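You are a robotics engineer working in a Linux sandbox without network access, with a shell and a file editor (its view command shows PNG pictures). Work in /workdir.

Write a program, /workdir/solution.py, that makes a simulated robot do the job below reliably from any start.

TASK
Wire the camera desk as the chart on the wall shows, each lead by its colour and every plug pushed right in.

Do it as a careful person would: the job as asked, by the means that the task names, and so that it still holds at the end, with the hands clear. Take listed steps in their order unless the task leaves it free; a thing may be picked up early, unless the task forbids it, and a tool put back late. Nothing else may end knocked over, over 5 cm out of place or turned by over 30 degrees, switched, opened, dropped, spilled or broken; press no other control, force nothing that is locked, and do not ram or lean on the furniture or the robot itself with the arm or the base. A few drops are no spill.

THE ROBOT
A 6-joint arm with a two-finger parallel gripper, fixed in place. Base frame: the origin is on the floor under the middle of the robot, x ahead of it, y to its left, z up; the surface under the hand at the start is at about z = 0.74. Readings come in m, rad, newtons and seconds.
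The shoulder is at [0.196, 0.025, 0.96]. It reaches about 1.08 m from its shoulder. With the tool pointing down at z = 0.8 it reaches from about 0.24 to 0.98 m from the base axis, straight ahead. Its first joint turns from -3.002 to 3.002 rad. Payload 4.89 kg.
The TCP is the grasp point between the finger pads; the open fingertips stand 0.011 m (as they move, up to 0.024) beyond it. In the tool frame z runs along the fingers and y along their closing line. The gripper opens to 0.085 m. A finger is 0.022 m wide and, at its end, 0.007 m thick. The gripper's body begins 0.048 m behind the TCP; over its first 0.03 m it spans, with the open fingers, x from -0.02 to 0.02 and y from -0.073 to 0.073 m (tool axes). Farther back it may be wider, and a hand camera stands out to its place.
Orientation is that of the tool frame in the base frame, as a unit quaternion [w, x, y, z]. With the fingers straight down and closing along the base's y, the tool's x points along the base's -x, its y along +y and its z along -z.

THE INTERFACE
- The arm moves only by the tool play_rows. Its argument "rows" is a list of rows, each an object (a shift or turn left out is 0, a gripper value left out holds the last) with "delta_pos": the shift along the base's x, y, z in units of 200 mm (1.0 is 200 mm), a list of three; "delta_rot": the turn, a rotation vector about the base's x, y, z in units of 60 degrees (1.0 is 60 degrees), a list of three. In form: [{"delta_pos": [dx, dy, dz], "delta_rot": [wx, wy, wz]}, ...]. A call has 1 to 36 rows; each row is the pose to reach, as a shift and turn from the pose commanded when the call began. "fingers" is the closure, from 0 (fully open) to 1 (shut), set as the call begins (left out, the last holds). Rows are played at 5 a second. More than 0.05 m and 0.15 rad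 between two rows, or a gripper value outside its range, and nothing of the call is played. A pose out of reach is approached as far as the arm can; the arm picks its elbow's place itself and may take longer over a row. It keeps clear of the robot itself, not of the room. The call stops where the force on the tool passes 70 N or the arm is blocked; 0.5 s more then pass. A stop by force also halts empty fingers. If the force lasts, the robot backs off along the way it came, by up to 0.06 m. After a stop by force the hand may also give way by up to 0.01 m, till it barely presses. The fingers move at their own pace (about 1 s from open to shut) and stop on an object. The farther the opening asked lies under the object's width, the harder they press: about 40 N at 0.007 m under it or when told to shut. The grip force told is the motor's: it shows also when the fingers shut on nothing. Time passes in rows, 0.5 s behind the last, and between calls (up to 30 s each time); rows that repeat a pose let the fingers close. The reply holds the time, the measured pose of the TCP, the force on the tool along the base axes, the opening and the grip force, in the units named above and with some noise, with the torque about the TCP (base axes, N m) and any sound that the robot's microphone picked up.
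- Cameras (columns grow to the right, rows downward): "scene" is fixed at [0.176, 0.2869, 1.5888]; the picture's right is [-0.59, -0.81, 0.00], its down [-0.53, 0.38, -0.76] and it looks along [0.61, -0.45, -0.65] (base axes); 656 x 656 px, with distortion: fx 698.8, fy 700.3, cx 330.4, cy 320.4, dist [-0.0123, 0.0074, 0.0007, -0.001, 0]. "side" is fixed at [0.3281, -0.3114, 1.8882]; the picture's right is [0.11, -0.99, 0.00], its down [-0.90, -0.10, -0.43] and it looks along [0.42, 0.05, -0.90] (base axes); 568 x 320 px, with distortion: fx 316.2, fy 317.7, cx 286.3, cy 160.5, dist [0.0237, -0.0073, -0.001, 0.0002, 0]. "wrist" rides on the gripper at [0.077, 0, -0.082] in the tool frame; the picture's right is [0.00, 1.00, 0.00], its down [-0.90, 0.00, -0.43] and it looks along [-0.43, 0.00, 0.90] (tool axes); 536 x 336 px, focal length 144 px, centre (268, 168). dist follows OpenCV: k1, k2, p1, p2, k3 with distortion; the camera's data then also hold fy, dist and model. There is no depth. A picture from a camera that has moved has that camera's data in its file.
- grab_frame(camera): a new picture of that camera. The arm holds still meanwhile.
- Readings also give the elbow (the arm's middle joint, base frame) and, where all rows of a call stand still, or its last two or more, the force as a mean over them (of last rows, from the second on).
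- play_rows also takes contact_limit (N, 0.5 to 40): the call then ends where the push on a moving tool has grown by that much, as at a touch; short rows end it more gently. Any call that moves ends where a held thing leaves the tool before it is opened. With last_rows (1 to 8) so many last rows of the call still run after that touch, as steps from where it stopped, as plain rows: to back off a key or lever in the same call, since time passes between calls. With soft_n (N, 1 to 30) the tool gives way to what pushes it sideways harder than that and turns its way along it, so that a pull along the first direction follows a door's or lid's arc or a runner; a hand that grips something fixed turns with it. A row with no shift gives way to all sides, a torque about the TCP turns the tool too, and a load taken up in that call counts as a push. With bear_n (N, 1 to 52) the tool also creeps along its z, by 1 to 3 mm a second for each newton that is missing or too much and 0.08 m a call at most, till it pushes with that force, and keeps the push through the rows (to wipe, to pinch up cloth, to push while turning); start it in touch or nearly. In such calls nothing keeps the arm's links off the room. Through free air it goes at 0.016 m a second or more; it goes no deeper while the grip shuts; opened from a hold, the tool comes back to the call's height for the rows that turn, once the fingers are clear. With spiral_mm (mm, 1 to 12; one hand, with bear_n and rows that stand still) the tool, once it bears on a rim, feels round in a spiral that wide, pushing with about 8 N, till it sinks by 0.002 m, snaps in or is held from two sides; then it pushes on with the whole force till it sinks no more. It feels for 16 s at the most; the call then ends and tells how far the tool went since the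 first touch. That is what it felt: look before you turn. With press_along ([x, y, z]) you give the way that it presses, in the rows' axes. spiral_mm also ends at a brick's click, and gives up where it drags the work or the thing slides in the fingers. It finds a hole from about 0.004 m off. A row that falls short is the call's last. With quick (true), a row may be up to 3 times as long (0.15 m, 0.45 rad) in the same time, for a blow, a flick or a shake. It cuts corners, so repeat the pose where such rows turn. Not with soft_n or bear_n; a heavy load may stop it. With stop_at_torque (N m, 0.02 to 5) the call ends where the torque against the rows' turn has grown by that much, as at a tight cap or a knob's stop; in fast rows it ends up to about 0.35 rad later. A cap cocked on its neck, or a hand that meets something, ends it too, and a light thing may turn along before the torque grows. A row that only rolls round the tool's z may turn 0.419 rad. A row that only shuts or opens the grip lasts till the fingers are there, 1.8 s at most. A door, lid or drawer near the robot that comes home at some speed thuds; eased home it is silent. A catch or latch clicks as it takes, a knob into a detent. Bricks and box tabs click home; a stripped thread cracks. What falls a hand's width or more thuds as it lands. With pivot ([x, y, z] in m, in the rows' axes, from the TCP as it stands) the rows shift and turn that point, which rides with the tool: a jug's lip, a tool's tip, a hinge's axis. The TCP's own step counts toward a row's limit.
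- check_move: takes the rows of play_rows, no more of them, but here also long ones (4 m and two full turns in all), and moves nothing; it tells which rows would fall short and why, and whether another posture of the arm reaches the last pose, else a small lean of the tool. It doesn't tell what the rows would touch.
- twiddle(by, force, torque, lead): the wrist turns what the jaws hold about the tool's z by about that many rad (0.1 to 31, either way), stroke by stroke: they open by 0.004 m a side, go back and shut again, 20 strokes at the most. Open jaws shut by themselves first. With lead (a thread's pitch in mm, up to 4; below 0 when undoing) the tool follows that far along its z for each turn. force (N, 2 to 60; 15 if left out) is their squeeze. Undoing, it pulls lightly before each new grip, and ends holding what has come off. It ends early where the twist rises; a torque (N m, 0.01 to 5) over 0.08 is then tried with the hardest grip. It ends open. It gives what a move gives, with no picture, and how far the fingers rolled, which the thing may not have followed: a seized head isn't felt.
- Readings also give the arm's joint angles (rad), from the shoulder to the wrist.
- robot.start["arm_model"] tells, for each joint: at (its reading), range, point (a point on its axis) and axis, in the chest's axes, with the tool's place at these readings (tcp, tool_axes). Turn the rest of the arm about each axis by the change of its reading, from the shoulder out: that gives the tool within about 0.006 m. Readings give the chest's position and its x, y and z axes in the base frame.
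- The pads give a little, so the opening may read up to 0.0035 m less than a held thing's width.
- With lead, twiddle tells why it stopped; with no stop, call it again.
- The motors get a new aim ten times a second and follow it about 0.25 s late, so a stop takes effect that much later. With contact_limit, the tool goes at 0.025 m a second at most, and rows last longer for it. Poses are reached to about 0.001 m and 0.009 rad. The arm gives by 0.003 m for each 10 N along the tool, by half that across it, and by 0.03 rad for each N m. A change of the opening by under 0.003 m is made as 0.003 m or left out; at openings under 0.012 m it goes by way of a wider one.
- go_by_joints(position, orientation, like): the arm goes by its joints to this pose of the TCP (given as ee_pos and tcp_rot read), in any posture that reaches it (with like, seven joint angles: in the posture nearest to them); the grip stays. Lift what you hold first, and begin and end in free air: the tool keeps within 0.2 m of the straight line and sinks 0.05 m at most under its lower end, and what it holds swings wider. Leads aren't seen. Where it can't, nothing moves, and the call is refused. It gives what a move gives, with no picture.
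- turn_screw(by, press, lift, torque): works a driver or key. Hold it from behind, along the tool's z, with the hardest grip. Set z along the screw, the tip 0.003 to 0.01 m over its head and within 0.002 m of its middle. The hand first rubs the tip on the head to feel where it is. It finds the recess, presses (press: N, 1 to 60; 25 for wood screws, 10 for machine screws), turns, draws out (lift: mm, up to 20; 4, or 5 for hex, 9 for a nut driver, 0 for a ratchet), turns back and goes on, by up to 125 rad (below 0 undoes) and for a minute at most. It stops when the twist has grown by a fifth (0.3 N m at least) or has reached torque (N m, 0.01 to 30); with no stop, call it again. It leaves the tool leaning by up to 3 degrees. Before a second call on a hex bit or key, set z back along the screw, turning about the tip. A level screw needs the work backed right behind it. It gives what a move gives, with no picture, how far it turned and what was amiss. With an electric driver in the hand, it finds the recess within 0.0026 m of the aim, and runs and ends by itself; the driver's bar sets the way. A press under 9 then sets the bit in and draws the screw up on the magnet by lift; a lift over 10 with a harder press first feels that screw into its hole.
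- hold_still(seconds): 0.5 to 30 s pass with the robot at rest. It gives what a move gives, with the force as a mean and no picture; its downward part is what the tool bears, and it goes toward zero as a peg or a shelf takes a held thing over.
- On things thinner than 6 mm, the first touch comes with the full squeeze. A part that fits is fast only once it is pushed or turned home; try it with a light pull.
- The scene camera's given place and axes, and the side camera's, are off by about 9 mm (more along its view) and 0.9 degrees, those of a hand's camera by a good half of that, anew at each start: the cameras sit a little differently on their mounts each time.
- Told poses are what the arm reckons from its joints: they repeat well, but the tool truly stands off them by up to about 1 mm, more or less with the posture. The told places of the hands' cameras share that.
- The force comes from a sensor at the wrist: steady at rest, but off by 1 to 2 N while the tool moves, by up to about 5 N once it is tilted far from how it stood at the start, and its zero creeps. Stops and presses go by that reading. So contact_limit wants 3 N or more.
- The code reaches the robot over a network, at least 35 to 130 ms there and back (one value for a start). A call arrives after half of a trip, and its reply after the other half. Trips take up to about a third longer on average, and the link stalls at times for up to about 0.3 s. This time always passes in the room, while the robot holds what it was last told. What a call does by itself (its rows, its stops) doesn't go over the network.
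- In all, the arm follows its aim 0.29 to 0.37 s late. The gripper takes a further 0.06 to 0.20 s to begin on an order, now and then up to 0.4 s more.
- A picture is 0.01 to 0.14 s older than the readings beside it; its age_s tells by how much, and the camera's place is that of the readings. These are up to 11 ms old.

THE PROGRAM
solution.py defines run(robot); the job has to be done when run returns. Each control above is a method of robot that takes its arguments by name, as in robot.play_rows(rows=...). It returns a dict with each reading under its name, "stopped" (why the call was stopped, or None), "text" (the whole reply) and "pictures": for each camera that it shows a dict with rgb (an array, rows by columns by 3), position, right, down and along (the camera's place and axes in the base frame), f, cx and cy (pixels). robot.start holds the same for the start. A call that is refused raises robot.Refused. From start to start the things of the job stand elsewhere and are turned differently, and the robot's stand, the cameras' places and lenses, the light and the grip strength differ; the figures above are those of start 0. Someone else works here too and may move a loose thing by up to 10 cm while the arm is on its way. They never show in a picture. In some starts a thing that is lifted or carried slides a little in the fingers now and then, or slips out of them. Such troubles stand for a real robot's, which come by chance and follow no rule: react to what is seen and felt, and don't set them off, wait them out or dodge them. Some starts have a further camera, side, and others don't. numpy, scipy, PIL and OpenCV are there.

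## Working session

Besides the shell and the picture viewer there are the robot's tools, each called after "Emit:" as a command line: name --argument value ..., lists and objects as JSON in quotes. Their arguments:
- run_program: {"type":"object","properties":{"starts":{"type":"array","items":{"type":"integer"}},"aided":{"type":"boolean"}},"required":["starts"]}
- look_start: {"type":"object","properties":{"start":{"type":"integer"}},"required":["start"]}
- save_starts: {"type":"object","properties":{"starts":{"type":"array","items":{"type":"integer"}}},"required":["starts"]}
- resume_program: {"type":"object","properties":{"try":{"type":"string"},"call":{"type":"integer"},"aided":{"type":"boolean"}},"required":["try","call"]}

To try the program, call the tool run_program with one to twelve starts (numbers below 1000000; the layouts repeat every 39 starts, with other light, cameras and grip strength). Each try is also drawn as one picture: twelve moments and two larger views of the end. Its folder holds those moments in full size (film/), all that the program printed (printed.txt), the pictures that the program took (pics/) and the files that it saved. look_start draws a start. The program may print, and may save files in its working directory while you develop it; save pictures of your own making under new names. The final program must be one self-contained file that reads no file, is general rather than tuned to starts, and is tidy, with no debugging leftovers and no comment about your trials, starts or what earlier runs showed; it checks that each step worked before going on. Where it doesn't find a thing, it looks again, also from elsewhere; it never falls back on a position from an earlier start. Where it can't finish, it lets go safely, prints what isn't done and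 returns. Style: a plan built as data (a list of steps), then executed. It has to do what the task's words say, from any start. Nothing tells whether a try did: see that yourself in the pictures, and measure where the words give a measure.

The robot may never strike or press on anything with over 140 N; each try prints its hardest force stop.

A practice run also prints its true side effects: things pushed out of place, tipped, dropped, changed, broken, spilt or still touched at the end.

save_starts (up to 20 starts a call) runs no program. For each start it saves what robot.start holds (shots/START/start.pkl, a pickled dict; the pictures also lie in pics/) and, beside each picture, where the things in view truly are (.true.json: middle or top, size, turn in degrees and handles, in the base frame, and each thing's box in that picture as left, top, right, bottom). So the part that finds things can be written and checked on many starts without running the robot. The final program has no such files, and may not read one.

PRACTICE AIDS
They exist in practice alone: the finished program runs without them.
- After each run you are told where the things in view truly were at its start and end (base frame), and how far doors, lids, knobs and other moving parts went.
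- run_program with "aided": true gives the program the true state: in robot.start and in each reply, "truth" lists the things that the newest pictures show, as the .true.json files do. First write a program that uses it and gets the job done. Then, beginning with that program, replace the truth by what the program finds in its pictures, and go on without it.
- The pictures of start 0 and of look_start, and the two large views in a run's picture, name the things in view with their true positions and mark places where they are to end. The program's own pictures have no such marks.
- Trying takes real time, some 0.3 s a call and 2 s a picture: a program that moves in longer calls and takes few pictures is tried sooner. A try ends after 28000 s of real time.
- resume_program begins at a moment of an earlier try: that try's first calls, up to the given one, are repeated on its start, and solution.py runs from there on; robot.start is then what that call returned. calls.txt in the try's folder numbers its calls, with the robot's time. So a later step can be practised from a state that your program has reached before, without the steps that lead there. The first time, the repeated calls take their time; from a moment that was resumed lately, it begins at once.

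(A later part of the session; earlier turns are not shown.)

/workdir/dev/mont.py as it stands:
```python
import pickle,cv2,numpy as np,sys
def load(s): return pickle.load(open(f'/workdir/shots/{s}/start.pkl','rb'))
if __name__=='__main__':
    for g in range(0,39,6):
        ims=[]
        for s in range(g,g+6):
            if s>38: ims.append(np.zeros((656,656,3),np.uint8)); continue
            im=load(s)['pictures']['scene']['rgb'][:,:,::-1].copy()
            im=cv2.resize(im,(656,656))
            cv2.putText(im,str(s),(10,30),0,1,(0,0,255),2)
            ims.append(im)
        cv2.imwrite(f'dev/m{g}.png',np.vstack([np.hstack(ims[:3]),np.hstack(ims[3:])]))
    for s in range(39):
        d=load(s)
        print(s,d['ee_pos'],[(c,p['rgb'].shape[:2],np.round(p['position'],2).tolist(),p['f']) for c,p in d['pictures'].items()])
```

View /workdir/dev/a.png

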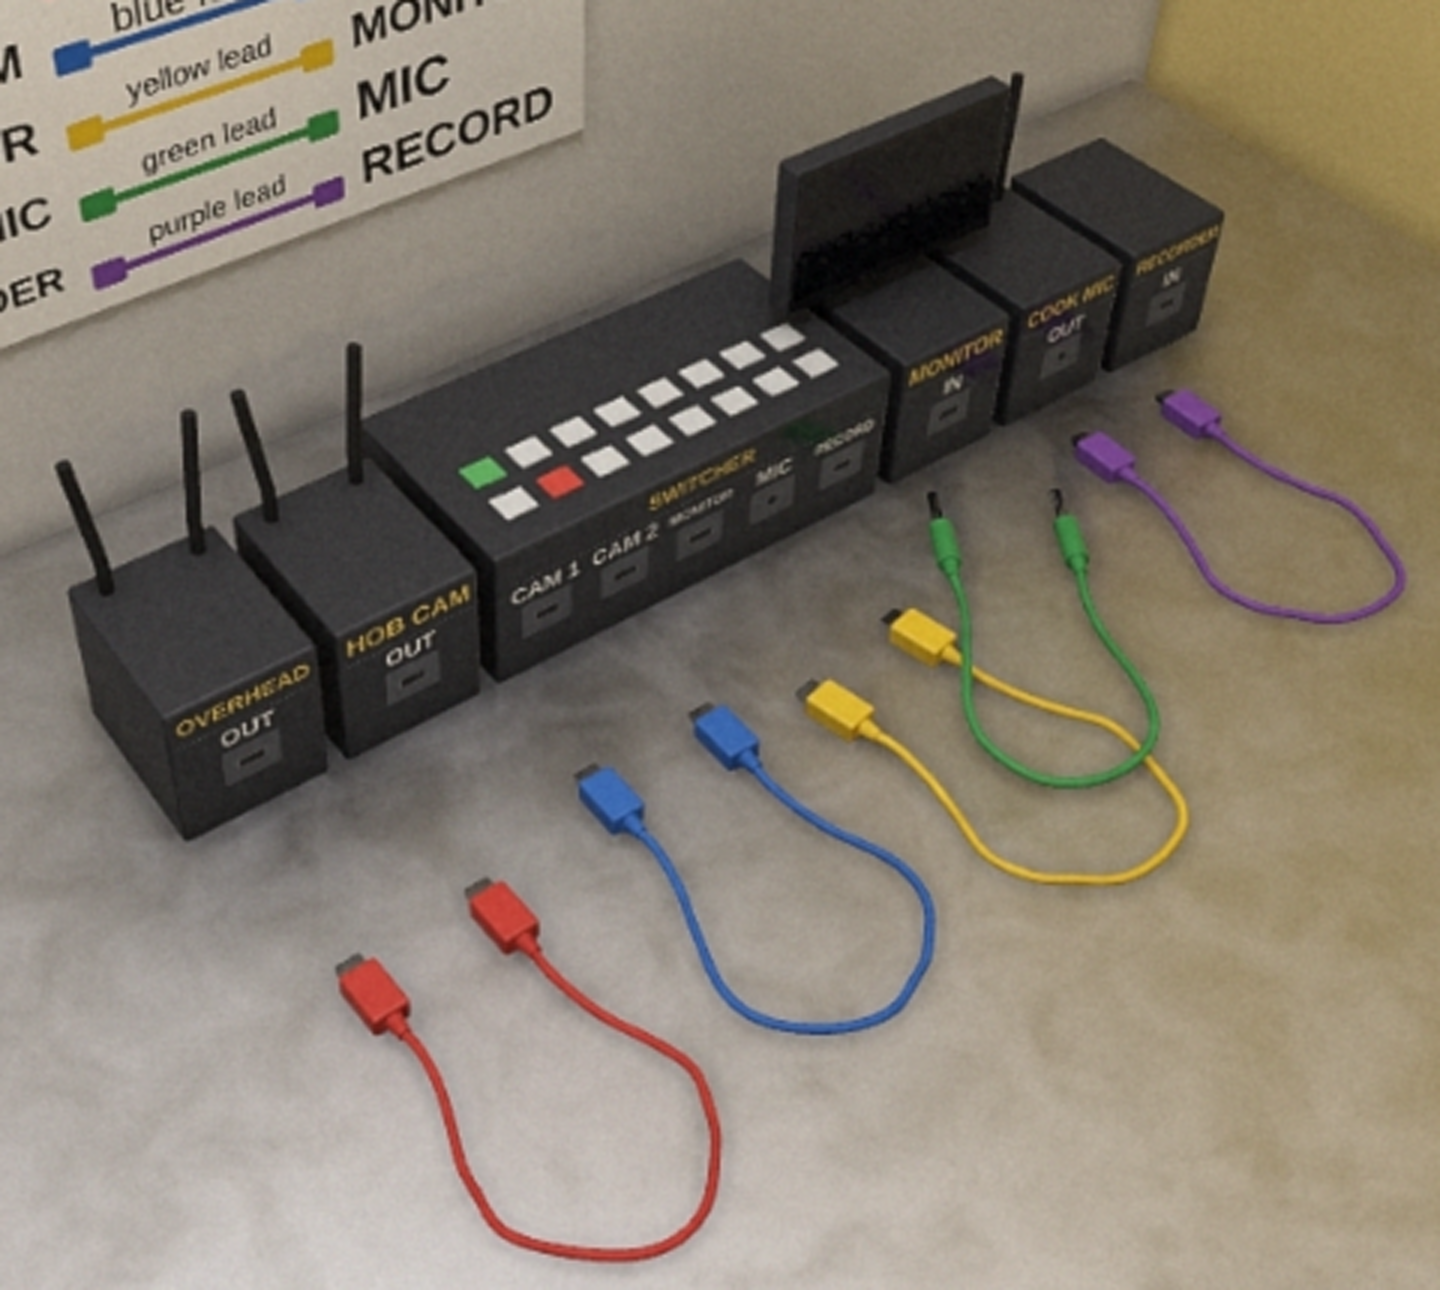

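View /workdir/dev/m0.png

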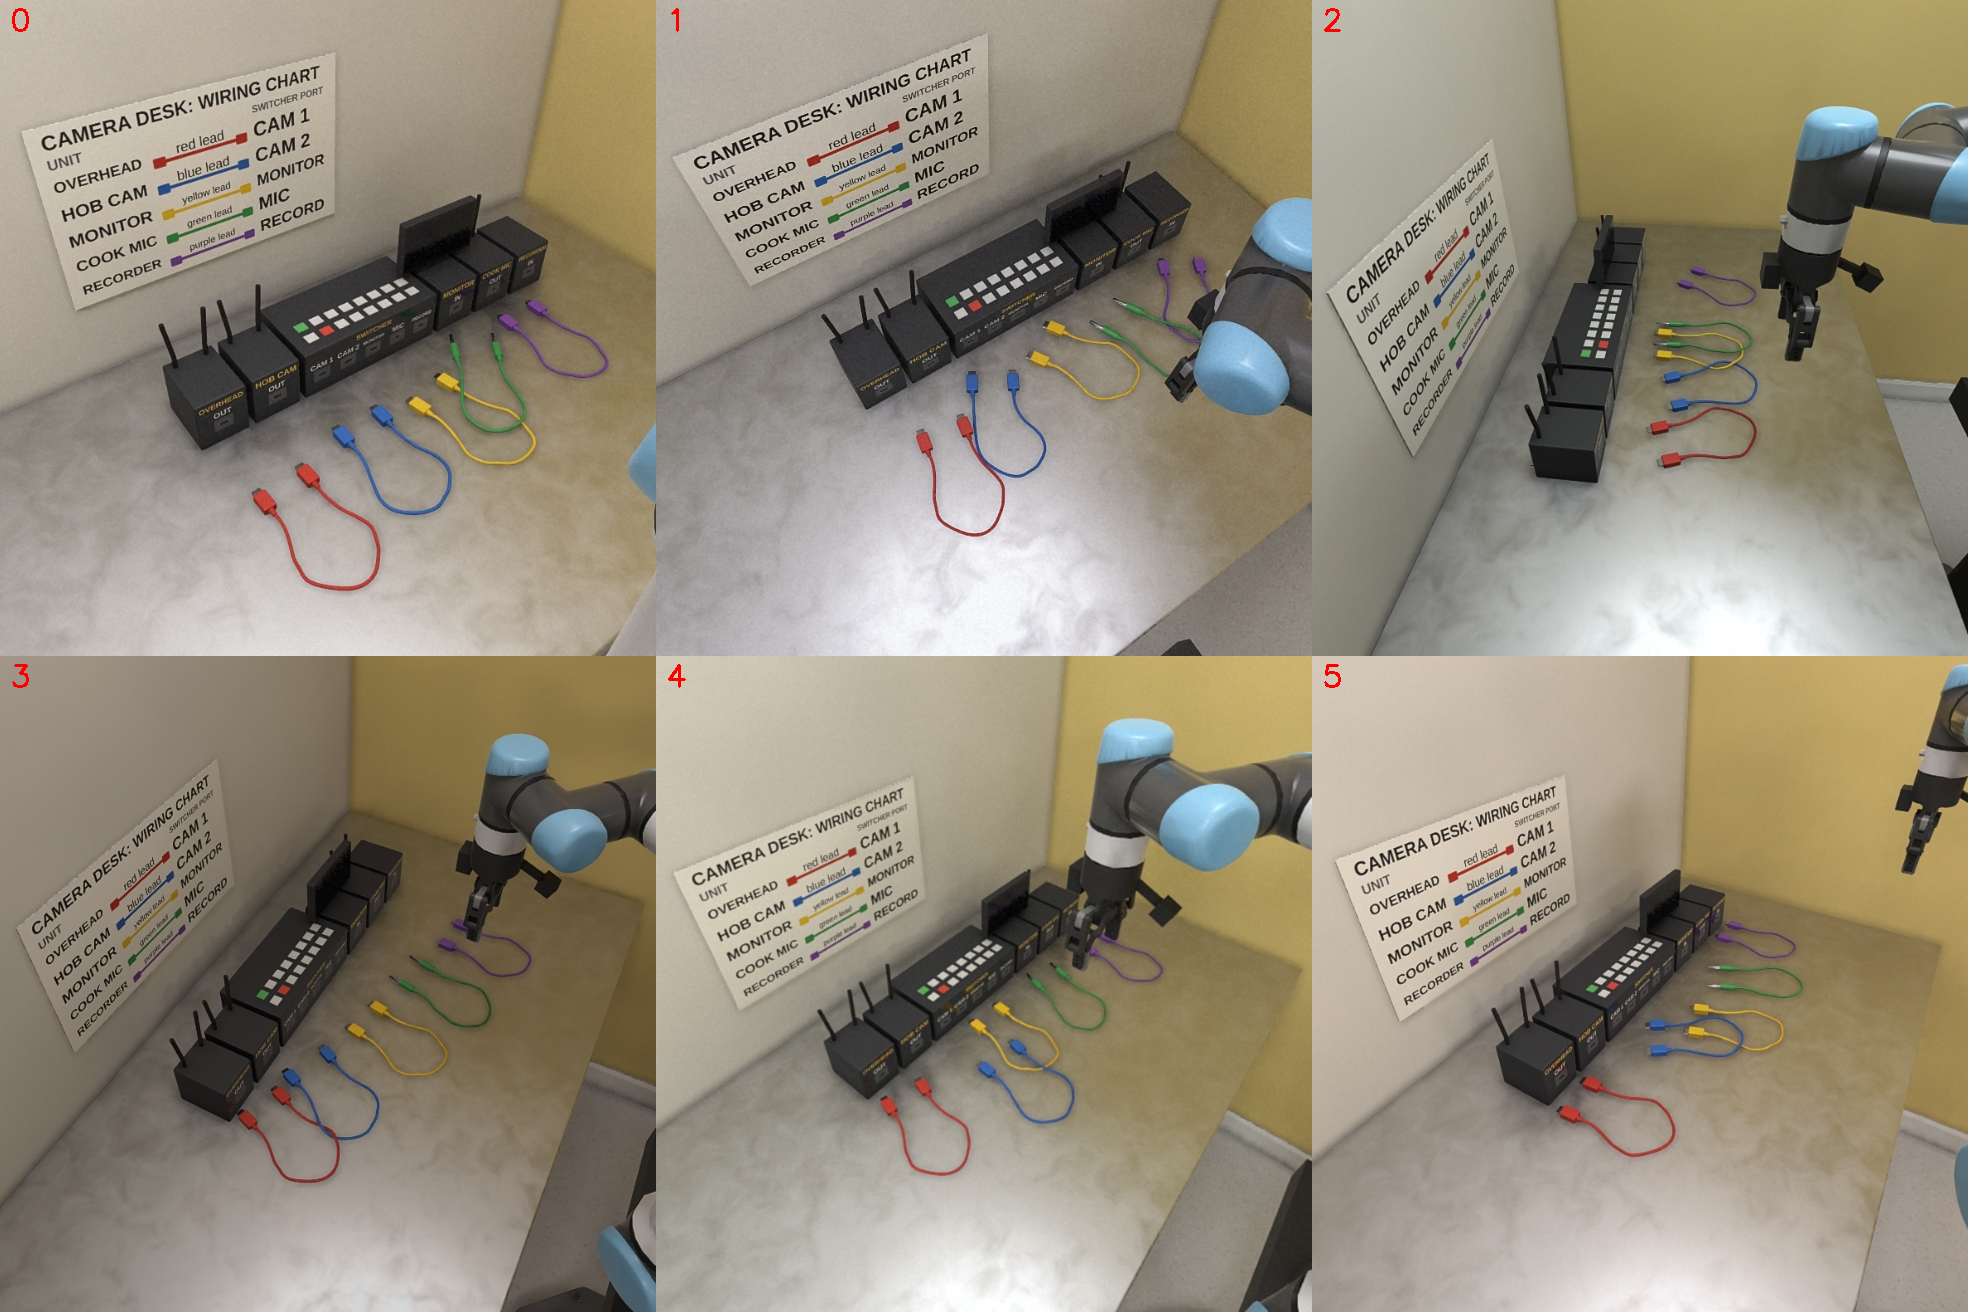

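```bash
cd /workdir; cat > dev/mont2.py <<'E'
import pickle,cv2,numpy as np,sys,json
sys.path.insert(0,'/workdir/dev')
from mont import load
ims=[]
for s in range(6,39):
    im=load(s)['pictures']['scene']['rgb'][:,:,::-1].copy()
    im=cv2.resize(im,(490,490),interpolation=cv2.INTER_AREA)
    cv2.putText(im,str(s),(10,30),0,1,(0,0,255),2)
    ims.append(im)
while len(ims)%12: ims.append(ims[0]*0)
for g in range(3):
    a=ims[g*12:g*12+12]
    cv2.imwrite(f'dev/n{g}.png',np.vstack([np.hstack(a[i*4:i*4+4]) for i in range(3)]))
for s in range(39):
    T=json.load(open(f'shots/{s}/pics/000_scene.true.json'))['things']
    print(s,' '.join(f"{t['name'][0]}({t['centre'][0]:.2f},{t['centre'][1]:.2f},{t['centre'][2]:.3f},{t['yaw']+90:.0f})" for t in T if 'plug' in t['name']), {t['name'] for t in T if 'plug' not in t['name'] and 'lead' not in t['name']} or '')
E
python3 dev/mont2.py
```

```text
0 r(0.70,0.03,0.747,2) r(0.71,-0.05,0.747,2) b(0.74,-0.13,0.747,0) b(0.74,-0.21,0.747,0) y(0.72,-0.27,0.747,11) y(0.73,-0.34,0.747,11) g(0.79,-0.41,0.747,-33) g(0.75,-0.47,0.747,-33) p(0.78,-0.54,0.747,-1) p(0.78,-0.61,0.747,-1) 
1 r(0.63,-0.05,0.747,-10) r(0.62,-0.12,0.747,-10) b(0.68,-0.18,0.747,-30) b(0.64,-0.24,0.747,-30) y(0.65,-0.31,0.747,30) y(0.69,-0.38,0.747,30) g(0.64,-0.46,0.747,23) g(0.66,-0.53,0.747,25) p(0.69,-0.65,0.747,-29) p(0.65,-0.71,0.747,-29) 
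2 r(0.72,0.00,0.747,21) r(0.75,-0.07,0.747,21) b(0.71,-0.13,0.747,20) b(0.73,-0.20,0.748,20) y(0.75,-0.27,0.747,-1) y(0.76,-0.34,0.747,-2) g(0.75,-0.31,0.747,3) g(0.74,-0.38,0.747,1) p(0.72,-0.55,0.747,-25) p(0.69,-0.62,0.747,-25) 
3 r(0.81,0.09,0.747,-19) r(0.79,0.02,0.747,-20) b(0.79,-0.03,0.748,-23) b(0.75,-0.11,0.747,-26) y(0.73,-0.18,0.747,-11) y(0.72,-0.26,0.747,-11) g(0.70,-0.34,0.747,-12) g(0.69,-0.42,0.747,-12) p(0.66,-0.49,0.747,-5) p(0.66,-0.57,0.747,-5) 
4 r(0.80,0.14,0.747,-15) r(0.78,0.07,0.747,-15) b(0.71,-0.04,0.747,-5) b(0.69,-0.13,0.748,-11) y(0.80,-0.12,0.747,-6) y(0.79,-0.20,0.747,-5) g(0.79,-0.32,0.747,-17) g(0.76,-0.39,0.747,-17) p(0.74,-0.51,0.747,-3) p(0.74,-0.58,0.747,-3) 
5 r(0.80,0.10,0.747,5) r(0.80,0.03,0.747,5) b(0.74,-0.11,0.747,36) b(0.78,-0.17,0.747,34) y(0.70,-0.20,0.747,20) y(0.72,-0.27,0.747,20) g(0.72,-0.37,0.747,25) g(0.75,-0.44,0.747,25) p(0.80,-0.56,0.747,2) p(0.80,-0.64,0.747,2) 
6 r(0.66,0.10,0.747,11) r(0.67,0.03,0.747,11) b(0.63,-0.04,0.748,-12) b(0.61,-0.12,0.747,-16) y(0.69,-0.15,0.747,-24) y(0.66,-0.22,0.747,-24) g(0.66,-0.32,0.747,16) g(0.68,-0.39,0.747,15) p(0.72,-0.48,0.747,-13) p(0.70,-0.56,0.747,-14) 
7 r(0.62,-0.02,0.747,-8) r(0.61,-0.09,0.747,-8) b(0.72,-0.01,0.747,0) b(0.72,-0.08,0.747,0) y(0.73,-0.14,0.747,20) y(0.76,-0.21,0.747,20) g(0.72,-0.40,0.747,26) g(0.76,-0.47,0.747,26) p(0.60,-0.52,0.747,23) p(0.63,-0.59,0.747,23) 
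8 r(0.81,0.05,0.747,-8) r(0.80,-0.03,0.747,-8) b(0.71,-0.08,0.747,7) b(0.72,-0.15,0.747,7) y(0.80,-0.15,0.747,-10) y(0.79,-0.22,0.747,-10) g(0.74,-0.37,0.747,-20) g(0.71,-0.44,0.747,-20) p(0.65,-0.50,0.747,-13) p(0.63,-0.57,0.747,-13) 
9 r(0.64,0.11,0.747,4) r(0.65,0.04,0.747,4) b(0.59,-0.17,0.747,-5) b(0.58,-0.25,0.747,-5) y(0.67,-0.24,0.747,9) y(0.69,-0.32,0.747,9) g(0.63,-0.38,0.747,33) g(0.67,-0.44,0.747,33) p(0.60,-0.51,0.747,17) p(0.62,-0.58,0.747,17) 
10 r(0.77,0.23,0.747,14) r(0.79,0.16,0.747,14) b(0.70,0.03,0.747,19) b(0.72,-0.05,0.748,19) y(0.75,-0.13,0.747,-27) y(0.72,-0.19,0.747,-23) g(0.77,-0.28,0.747,-39) g(0.72,-0.34,0.747,-39) p(0.80,-0.37,0.747,-21) p(0.78,-0.44,0.747,-21) 
11 r(0.79,0.01,0.747,-9) r(0.78,-0.06,0.747,-9) b(0.81,-0.14,0.747,-18) b(0.79,-0.22,0.747,-18) y(0.74,-0.31,0.747,22) y(0.77,-0.38,0.747,24) g(0.79,-0.48,0.747,-36) g(0.72,-0.51,0.747,-27) p(0.69,-0.56,0.747,-1) p(0.68,-0.63,0.747,-1) 
12 r(0.76,0.17,0.747,11) r(0.78,0.10,0.747,11) b(0.73,0.04,0.747,-1) b(0.73,-0.04,0.747,-6) y(0.78,-0.13,0.747,-21) y(0.75,-0.20,0.747,-21) g(0.76,-0.30,0.747,25) g(0.80,-0.36,0.747,23) p(0.79,-0.43,0.748,-32) p(0.75,-0.50,0.747,-32) 
13 r(0.71,0.04,0.747,10) r(0.72,-0.03,0.747,10) b(0.66,-0.12,0.747,14) b(0.68,-0.19,0.747,14) y(0.74,-0.32,0.747,0) y(0.74,-0.39,0.747,0) g(0.64,-0.41,0.747,2) g(0.64,-0.48,0.747,2) p(0.68,-0.55,0.747,-3) p(0.67,-0.63,0.747,-3) 
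14 r(0.74,0.18,0.747,6) r(0.75,0.10,0.747,6) b(0.64,-0.03,0.747,49) b(0.74,-0.08,0.747,37) y(0.72,-0.15,0.748,-16) y(0.70,-0.22,0.747,-18) g(0.68,-0.32,0.747,15) g(0.70,-0.40,0.747,15) p(0.67,-0.46,0.747,14) p(0.69,-0.53,0.747,14) 
15 r(0.78,0.11,0.747,-10) r(0.77,0.04,0.747,-10) b(0.79,-0.03,0.747,-12) b(0.78,-0.10,0.747,-11) y(0.77,-0.19,0.747,34) y(0.81,-0.25,0.747,34) g(0.74,-0.36,0.747,-1) g(0.76,-0.42,0.747,4) p(0.68,-0.49,0.747,29) p(0.72,-0.55,0.747,29) 
16 r(0.77,0.11,0.747,-28) r(0.73,0.05,0.747,-28) b(0.72,-0.05,0.747,19) b(0.75,-0.12,0.747,19) y(0.77,-0.24,0.747,-2) y(0.76,-0.32,0.747,-2) g(0.67,-0.28,0.747,-7) g(0.66,-0.35,0.747,-8) p(0.77,-0.52,0.747,-20) p(0.75,-0.59,0.747,-20) 
17 r(0.70,0.10,0.747,-11) r(0.69,0.03,0.747,-11) b(0.72,-0.03,0.747,27) b(0.75,-0.10,0.747,27) y(0.72,-0.18,0.747,24) y(0.75,-0.25,0.747,25) g(0.71,-0.32,0.747,-6) g(0.71,-0.38,0.747,-3) p(0.61,-0.44,0.747,4) p(0.62,-0.52,0.747,4) 
18 r(0.80,0.20,0.747,-1) r(0.80,0.12,0.747,-1) b(0.82,-0.04,0.747,-1) b(0.81,-0.11,0.747,-1) y(0.75,-0.18,0.747,6) y(0.76,-0.25,0.747,6) g(0.76,-0.34,0.747,16) g(0.78,-0.42,0.747,16) p(0.75,-0.49,0.747,15) p(0.77,-0.56,0.747,15) 
19 r(0.63,0.00,0.747,15) r(0.65,-0.07,0.747,15) b(0.62,-0.14,0.747,2) b(0.62,-0.22,0.747,2) y(0.69,-0.38,0.747,15) y(0.71,-0.46,0.747,15) g(0.56,-0.33,0.747,11) g(0.57,-0.40,0.747,11) p(0.65,-0.59,0.747,-3) p(0.64,-0.67,0.747,-3) 
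20 r(0.68,0.17,0.747,-25) r(0.65,0.10,0.747,-25) b(0.73,0.06,0.747,0) b(0.73,-0.01,0.747,0) y(0.71,-0.16,0.747,22) y(0.74,-0.23,0.747,22) g(0.71,-0.29,0.747,-16) g(0.69,-0.36,0.747,-18) p(0.74,-0.41,0.747,-15) p(0.72,-0.48,0.747,-16) 
21 r(0.71,-0.02,0.747,-8) r(0.70,-0.10,0.747,-8) b(0.74,-0.20,0.747,-12) b(0.73,-0.27,0.747,-13) y(0.72,-0.34,0.747,-6) y(0.70,-0.41,0.747,-9) g(0.64,-0.46,0.747,26) g(0.67,-0.53,0.747,26) p(0.68,-0.63,0.747,-24) p(0.65,-0.70,0.747,-24) 
22 r(0.01,0.55,0.747,97) r(0.07,0.56,0.747,97) b(0.06,0.64,0.747,87) b(0.13,0.63,0.747,87) y(0.26,0.59,0.747,95) y(0.32,0.60,0.747,98) g(0.41,0.63,0.747,50) g(0.46,0.58,0.747,51) p(0.62,0.62,0.747,98) p(0.70,0.63,0.747,98) 
23 r(0.69,0.09,0.747,11) r(0.70,0.01,0.747,11) b(0.69,-0.09,0.747,32) b(0.73,-0.15,0.747,32) y(0.73,-0.23,0.748,-32) y(0.68,-0.28,0.747,-27) g(0.74,-0.38,0.747,3) g(0.74,-0.46,0.747,3) p(0.75,-0.54,0.747,-12) p(0.74,-0.61,0.747,-12) 
24 r(0.60,-0.02,0.747,6) r(0.60,-0.09,0.747,6) b(0.68,-0.18,0.747,-6) b(0.67,-0.25,0.747,-6) y(0.61,-0.31,0.747,17) y(0.63,-0.39,0.747,13) g(0.69,-0.44,0.747,-18) g(0.67,-0.51,0.747,-17) p(0.62,-0.60,0.747,-2) p(0.62,-0.68,0.747,-2) 
25 r(0.67,0.10,0.747,-12) r(0.65,0.02,0.747,-12) b(0.67,-0.04,0.747,12) b(0.69,-0.11,0.747,10) y(0.70,-0.22,0.747,-12) y(0.67,-0.29,0.747,-15) g(0.70,-0.35,0.747,-4) g(0.70,-0.43,0.747,-4) p(0.66,-0.51,0.747,34) p(0.70,-0.58,0.747,34) 
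26 r(0.68,0.07,0.747,15) r(0.70,0.00,0.747,15) b(0.68,-0.10,0.747,9) b(0.70,-0.17,0.747,9) y(0.66,-0.23,0.748,-20) y(0.62,-0.31,0.747,-23) g(0.64,-0.37,0.747,24) g(0.67,-0.44,0.747,21) p(0.64,-0.51,0.748,-3) p(0.64,-0.59,0.747,-5) 
27 r(0.75,0.05,0.747,25) r(0.80,-0.01,0.747,22) b(0.79,-0.07,0.748,-24) b(0.78,-0.13,0.747,-18) y(0.73,-0.29,0.747,-7) y(0.72,-0.36,0.747,-7) g(0.76,-0.45,0.747,7) g(0.76,-0.52,0.747,7) p(0.70,-0.60,0.747,16) p(0.72,-0.67,0.747,16) 
28 r(0.64,0.13,0.747,18) r(0.66,0.06,0.748,14) b(0.70,-0.03,0.747,-16) b(0.69,-0.10,0.747,-15) y(0.70,-0.19,0.747,-29) y(0.67,-0.26,0.747,-29) g(0.68,-0.35,0.747,14) g(0.70,-0.42,0.747,14) p(0.71,-0.52,0.747,-4) p(0.71,-0.60,0.747,-4) 
29 r(0.67,0.11,0.747,-21) r(0.65,0.04,0.747,-21) b(0.66,-0.02,0.747,-2) b(0.66,-0.10,0.747,-2) y(0.62,-0.19,0.747,18) y(0.63,-0.26,0.748,18) g(0.66,-0.35,0.747,-28) g(0.62,-0.42,0.747,-28) p(0.64,-0.54,0.747,-4) p(0.63,-0.61,0.747,-4) 
30 r(0.60,-0.06,0.747,-1) r(0.60,-0.13,0.747,-1) b(0.68,-0.19,0.747,7) b(0.69,-0.26,0.747,7) y(0.64,-0.34,0.748,-15) y(0.64,-0.39,0.747,-10) g(0.69,-0.47,0.747,-40) g(0.64,-0.53,0.747,-40) p(0.71,-0.65,0.747,-20) p(0.69,-0.71,0.747,-20) 
31 r(0.67,0.10,0.747,-1) r(0.67,0.02,0.747,-1) b(0.69,-0.03,0.747,8) b(0.70,-0.10,0.747,8) y(0.69,-0.19,0.747,-6) y(0.68,-0.27,0.747,-6) g(0.69,-0.34,0.747,1) g(0.69,-0.41,0.747,1) p(0.71,-0.52,0.747,-17) p(0.69,-0.59,0.747,-17) 
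32 r(0.78,0.14,0.747,-14) r(0.77,0.06,0.747,-14) b(0.66,-0.07,0.747,1) b(0.66,-0.15,0.747,2) y(0.68,-0.22,0.747,8) y(0.69,-0.29,0.747,9) g(0.72,-0.34,0.747,2) g(0.73,-0.41,0.747,6) p(0.70,-0.49,0.747,11) p(0.71,-0.56,0.747,11) 
33 r(0.76,0.10,0.747,0) r(0.75,0.03,0.747,5) b(0.71,-0.04,0.747,7) b(0.73,-0.10,0.747,12) y(0.77,-0.20,0.747,9) y(0.78,-0.28,0.747,9) g(0.69,-0.30,0.747,17) g(0.71,-0.37,0.747,17) p(0.78,-0.43,0.747,-23) p(0.75,-0.50,0.747,-23) 
34 r(0.62,0.07,0.747,10) r(0.63,-0.01,0.747,10) b(0.75,-0.00,0.747,-25) b(0.72,-0.07,0.747,-25) y(0.70,-0.20,0.747,7) y(0.71,-0.27,0.747,7) g(0.72,-0.39,0.747,14) g(0.74,-0.47,0.747,14) p(0.65,-0.54,0.747,17) p(0.67,-0.61,0.747,17) 
35 r(0.65,-0.01,0.747,-5) r(0.64,-0.08,0.747,-5) b(0.63,-0.17,0.747,43) b(0.69,-0.22,0.748,45) y(0.71,-0.33,0.747,-29) y(0.67,-0.40,0.747,-27) g(0.59,-0.46,0.747,4) g(0.60,-0.53,0.747,5) p(0.70,-0.54,0.747,-28) p(0.67,-0.60,0.747,-28) 
36 r(0.72,0.08,0.747,7) r(0.73,0.01,0.747,6) b(0.75,-0.12,0.747,-28) b(0.71,-0.18,0.747,-29) y(0.70,-0.27,0.747,17) y(0.72,-0.33,0.747,23) g(0.71,-0.41,0.747,-4) g(0.74,-0.47,0.747,6) p(0.73,-0.62,0.747,-22) p(0.71,-0.69,0.747,-21) 
37 r(0.69,0.08,0.747,-1) r(0.69,0.00,0.747,-1) b(0.69,-0.07,0.747,-8) b(0.68,-0.14,0.747,-8) y(0.62,-0.27,0.747,22) y(0.65,-0.34,0.747,22) g(0.69,-0.44,0.747,-7) g(0.68,-0.51,0.747,-8) p(0.65,-0.58,0.747,18) p(0.67,-0.65,0.747,18) 
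38 r(0.75,0.11,0.747,-24) r(0.72,0.04,0.747,-24) b(0.79,-0.02,0.747,-9) b(0.77,-0.09,0.747,-9) y(0.74,-0.14,0.747,10) y(0.75,-0.22,0.747,10) g(0.78,-0.29,0.747,15) g(0.80,-0.37,0.747,15) p(0.71,-0.48,0.747,-27) p(0.68,-0.55,0.747,-27) 
```

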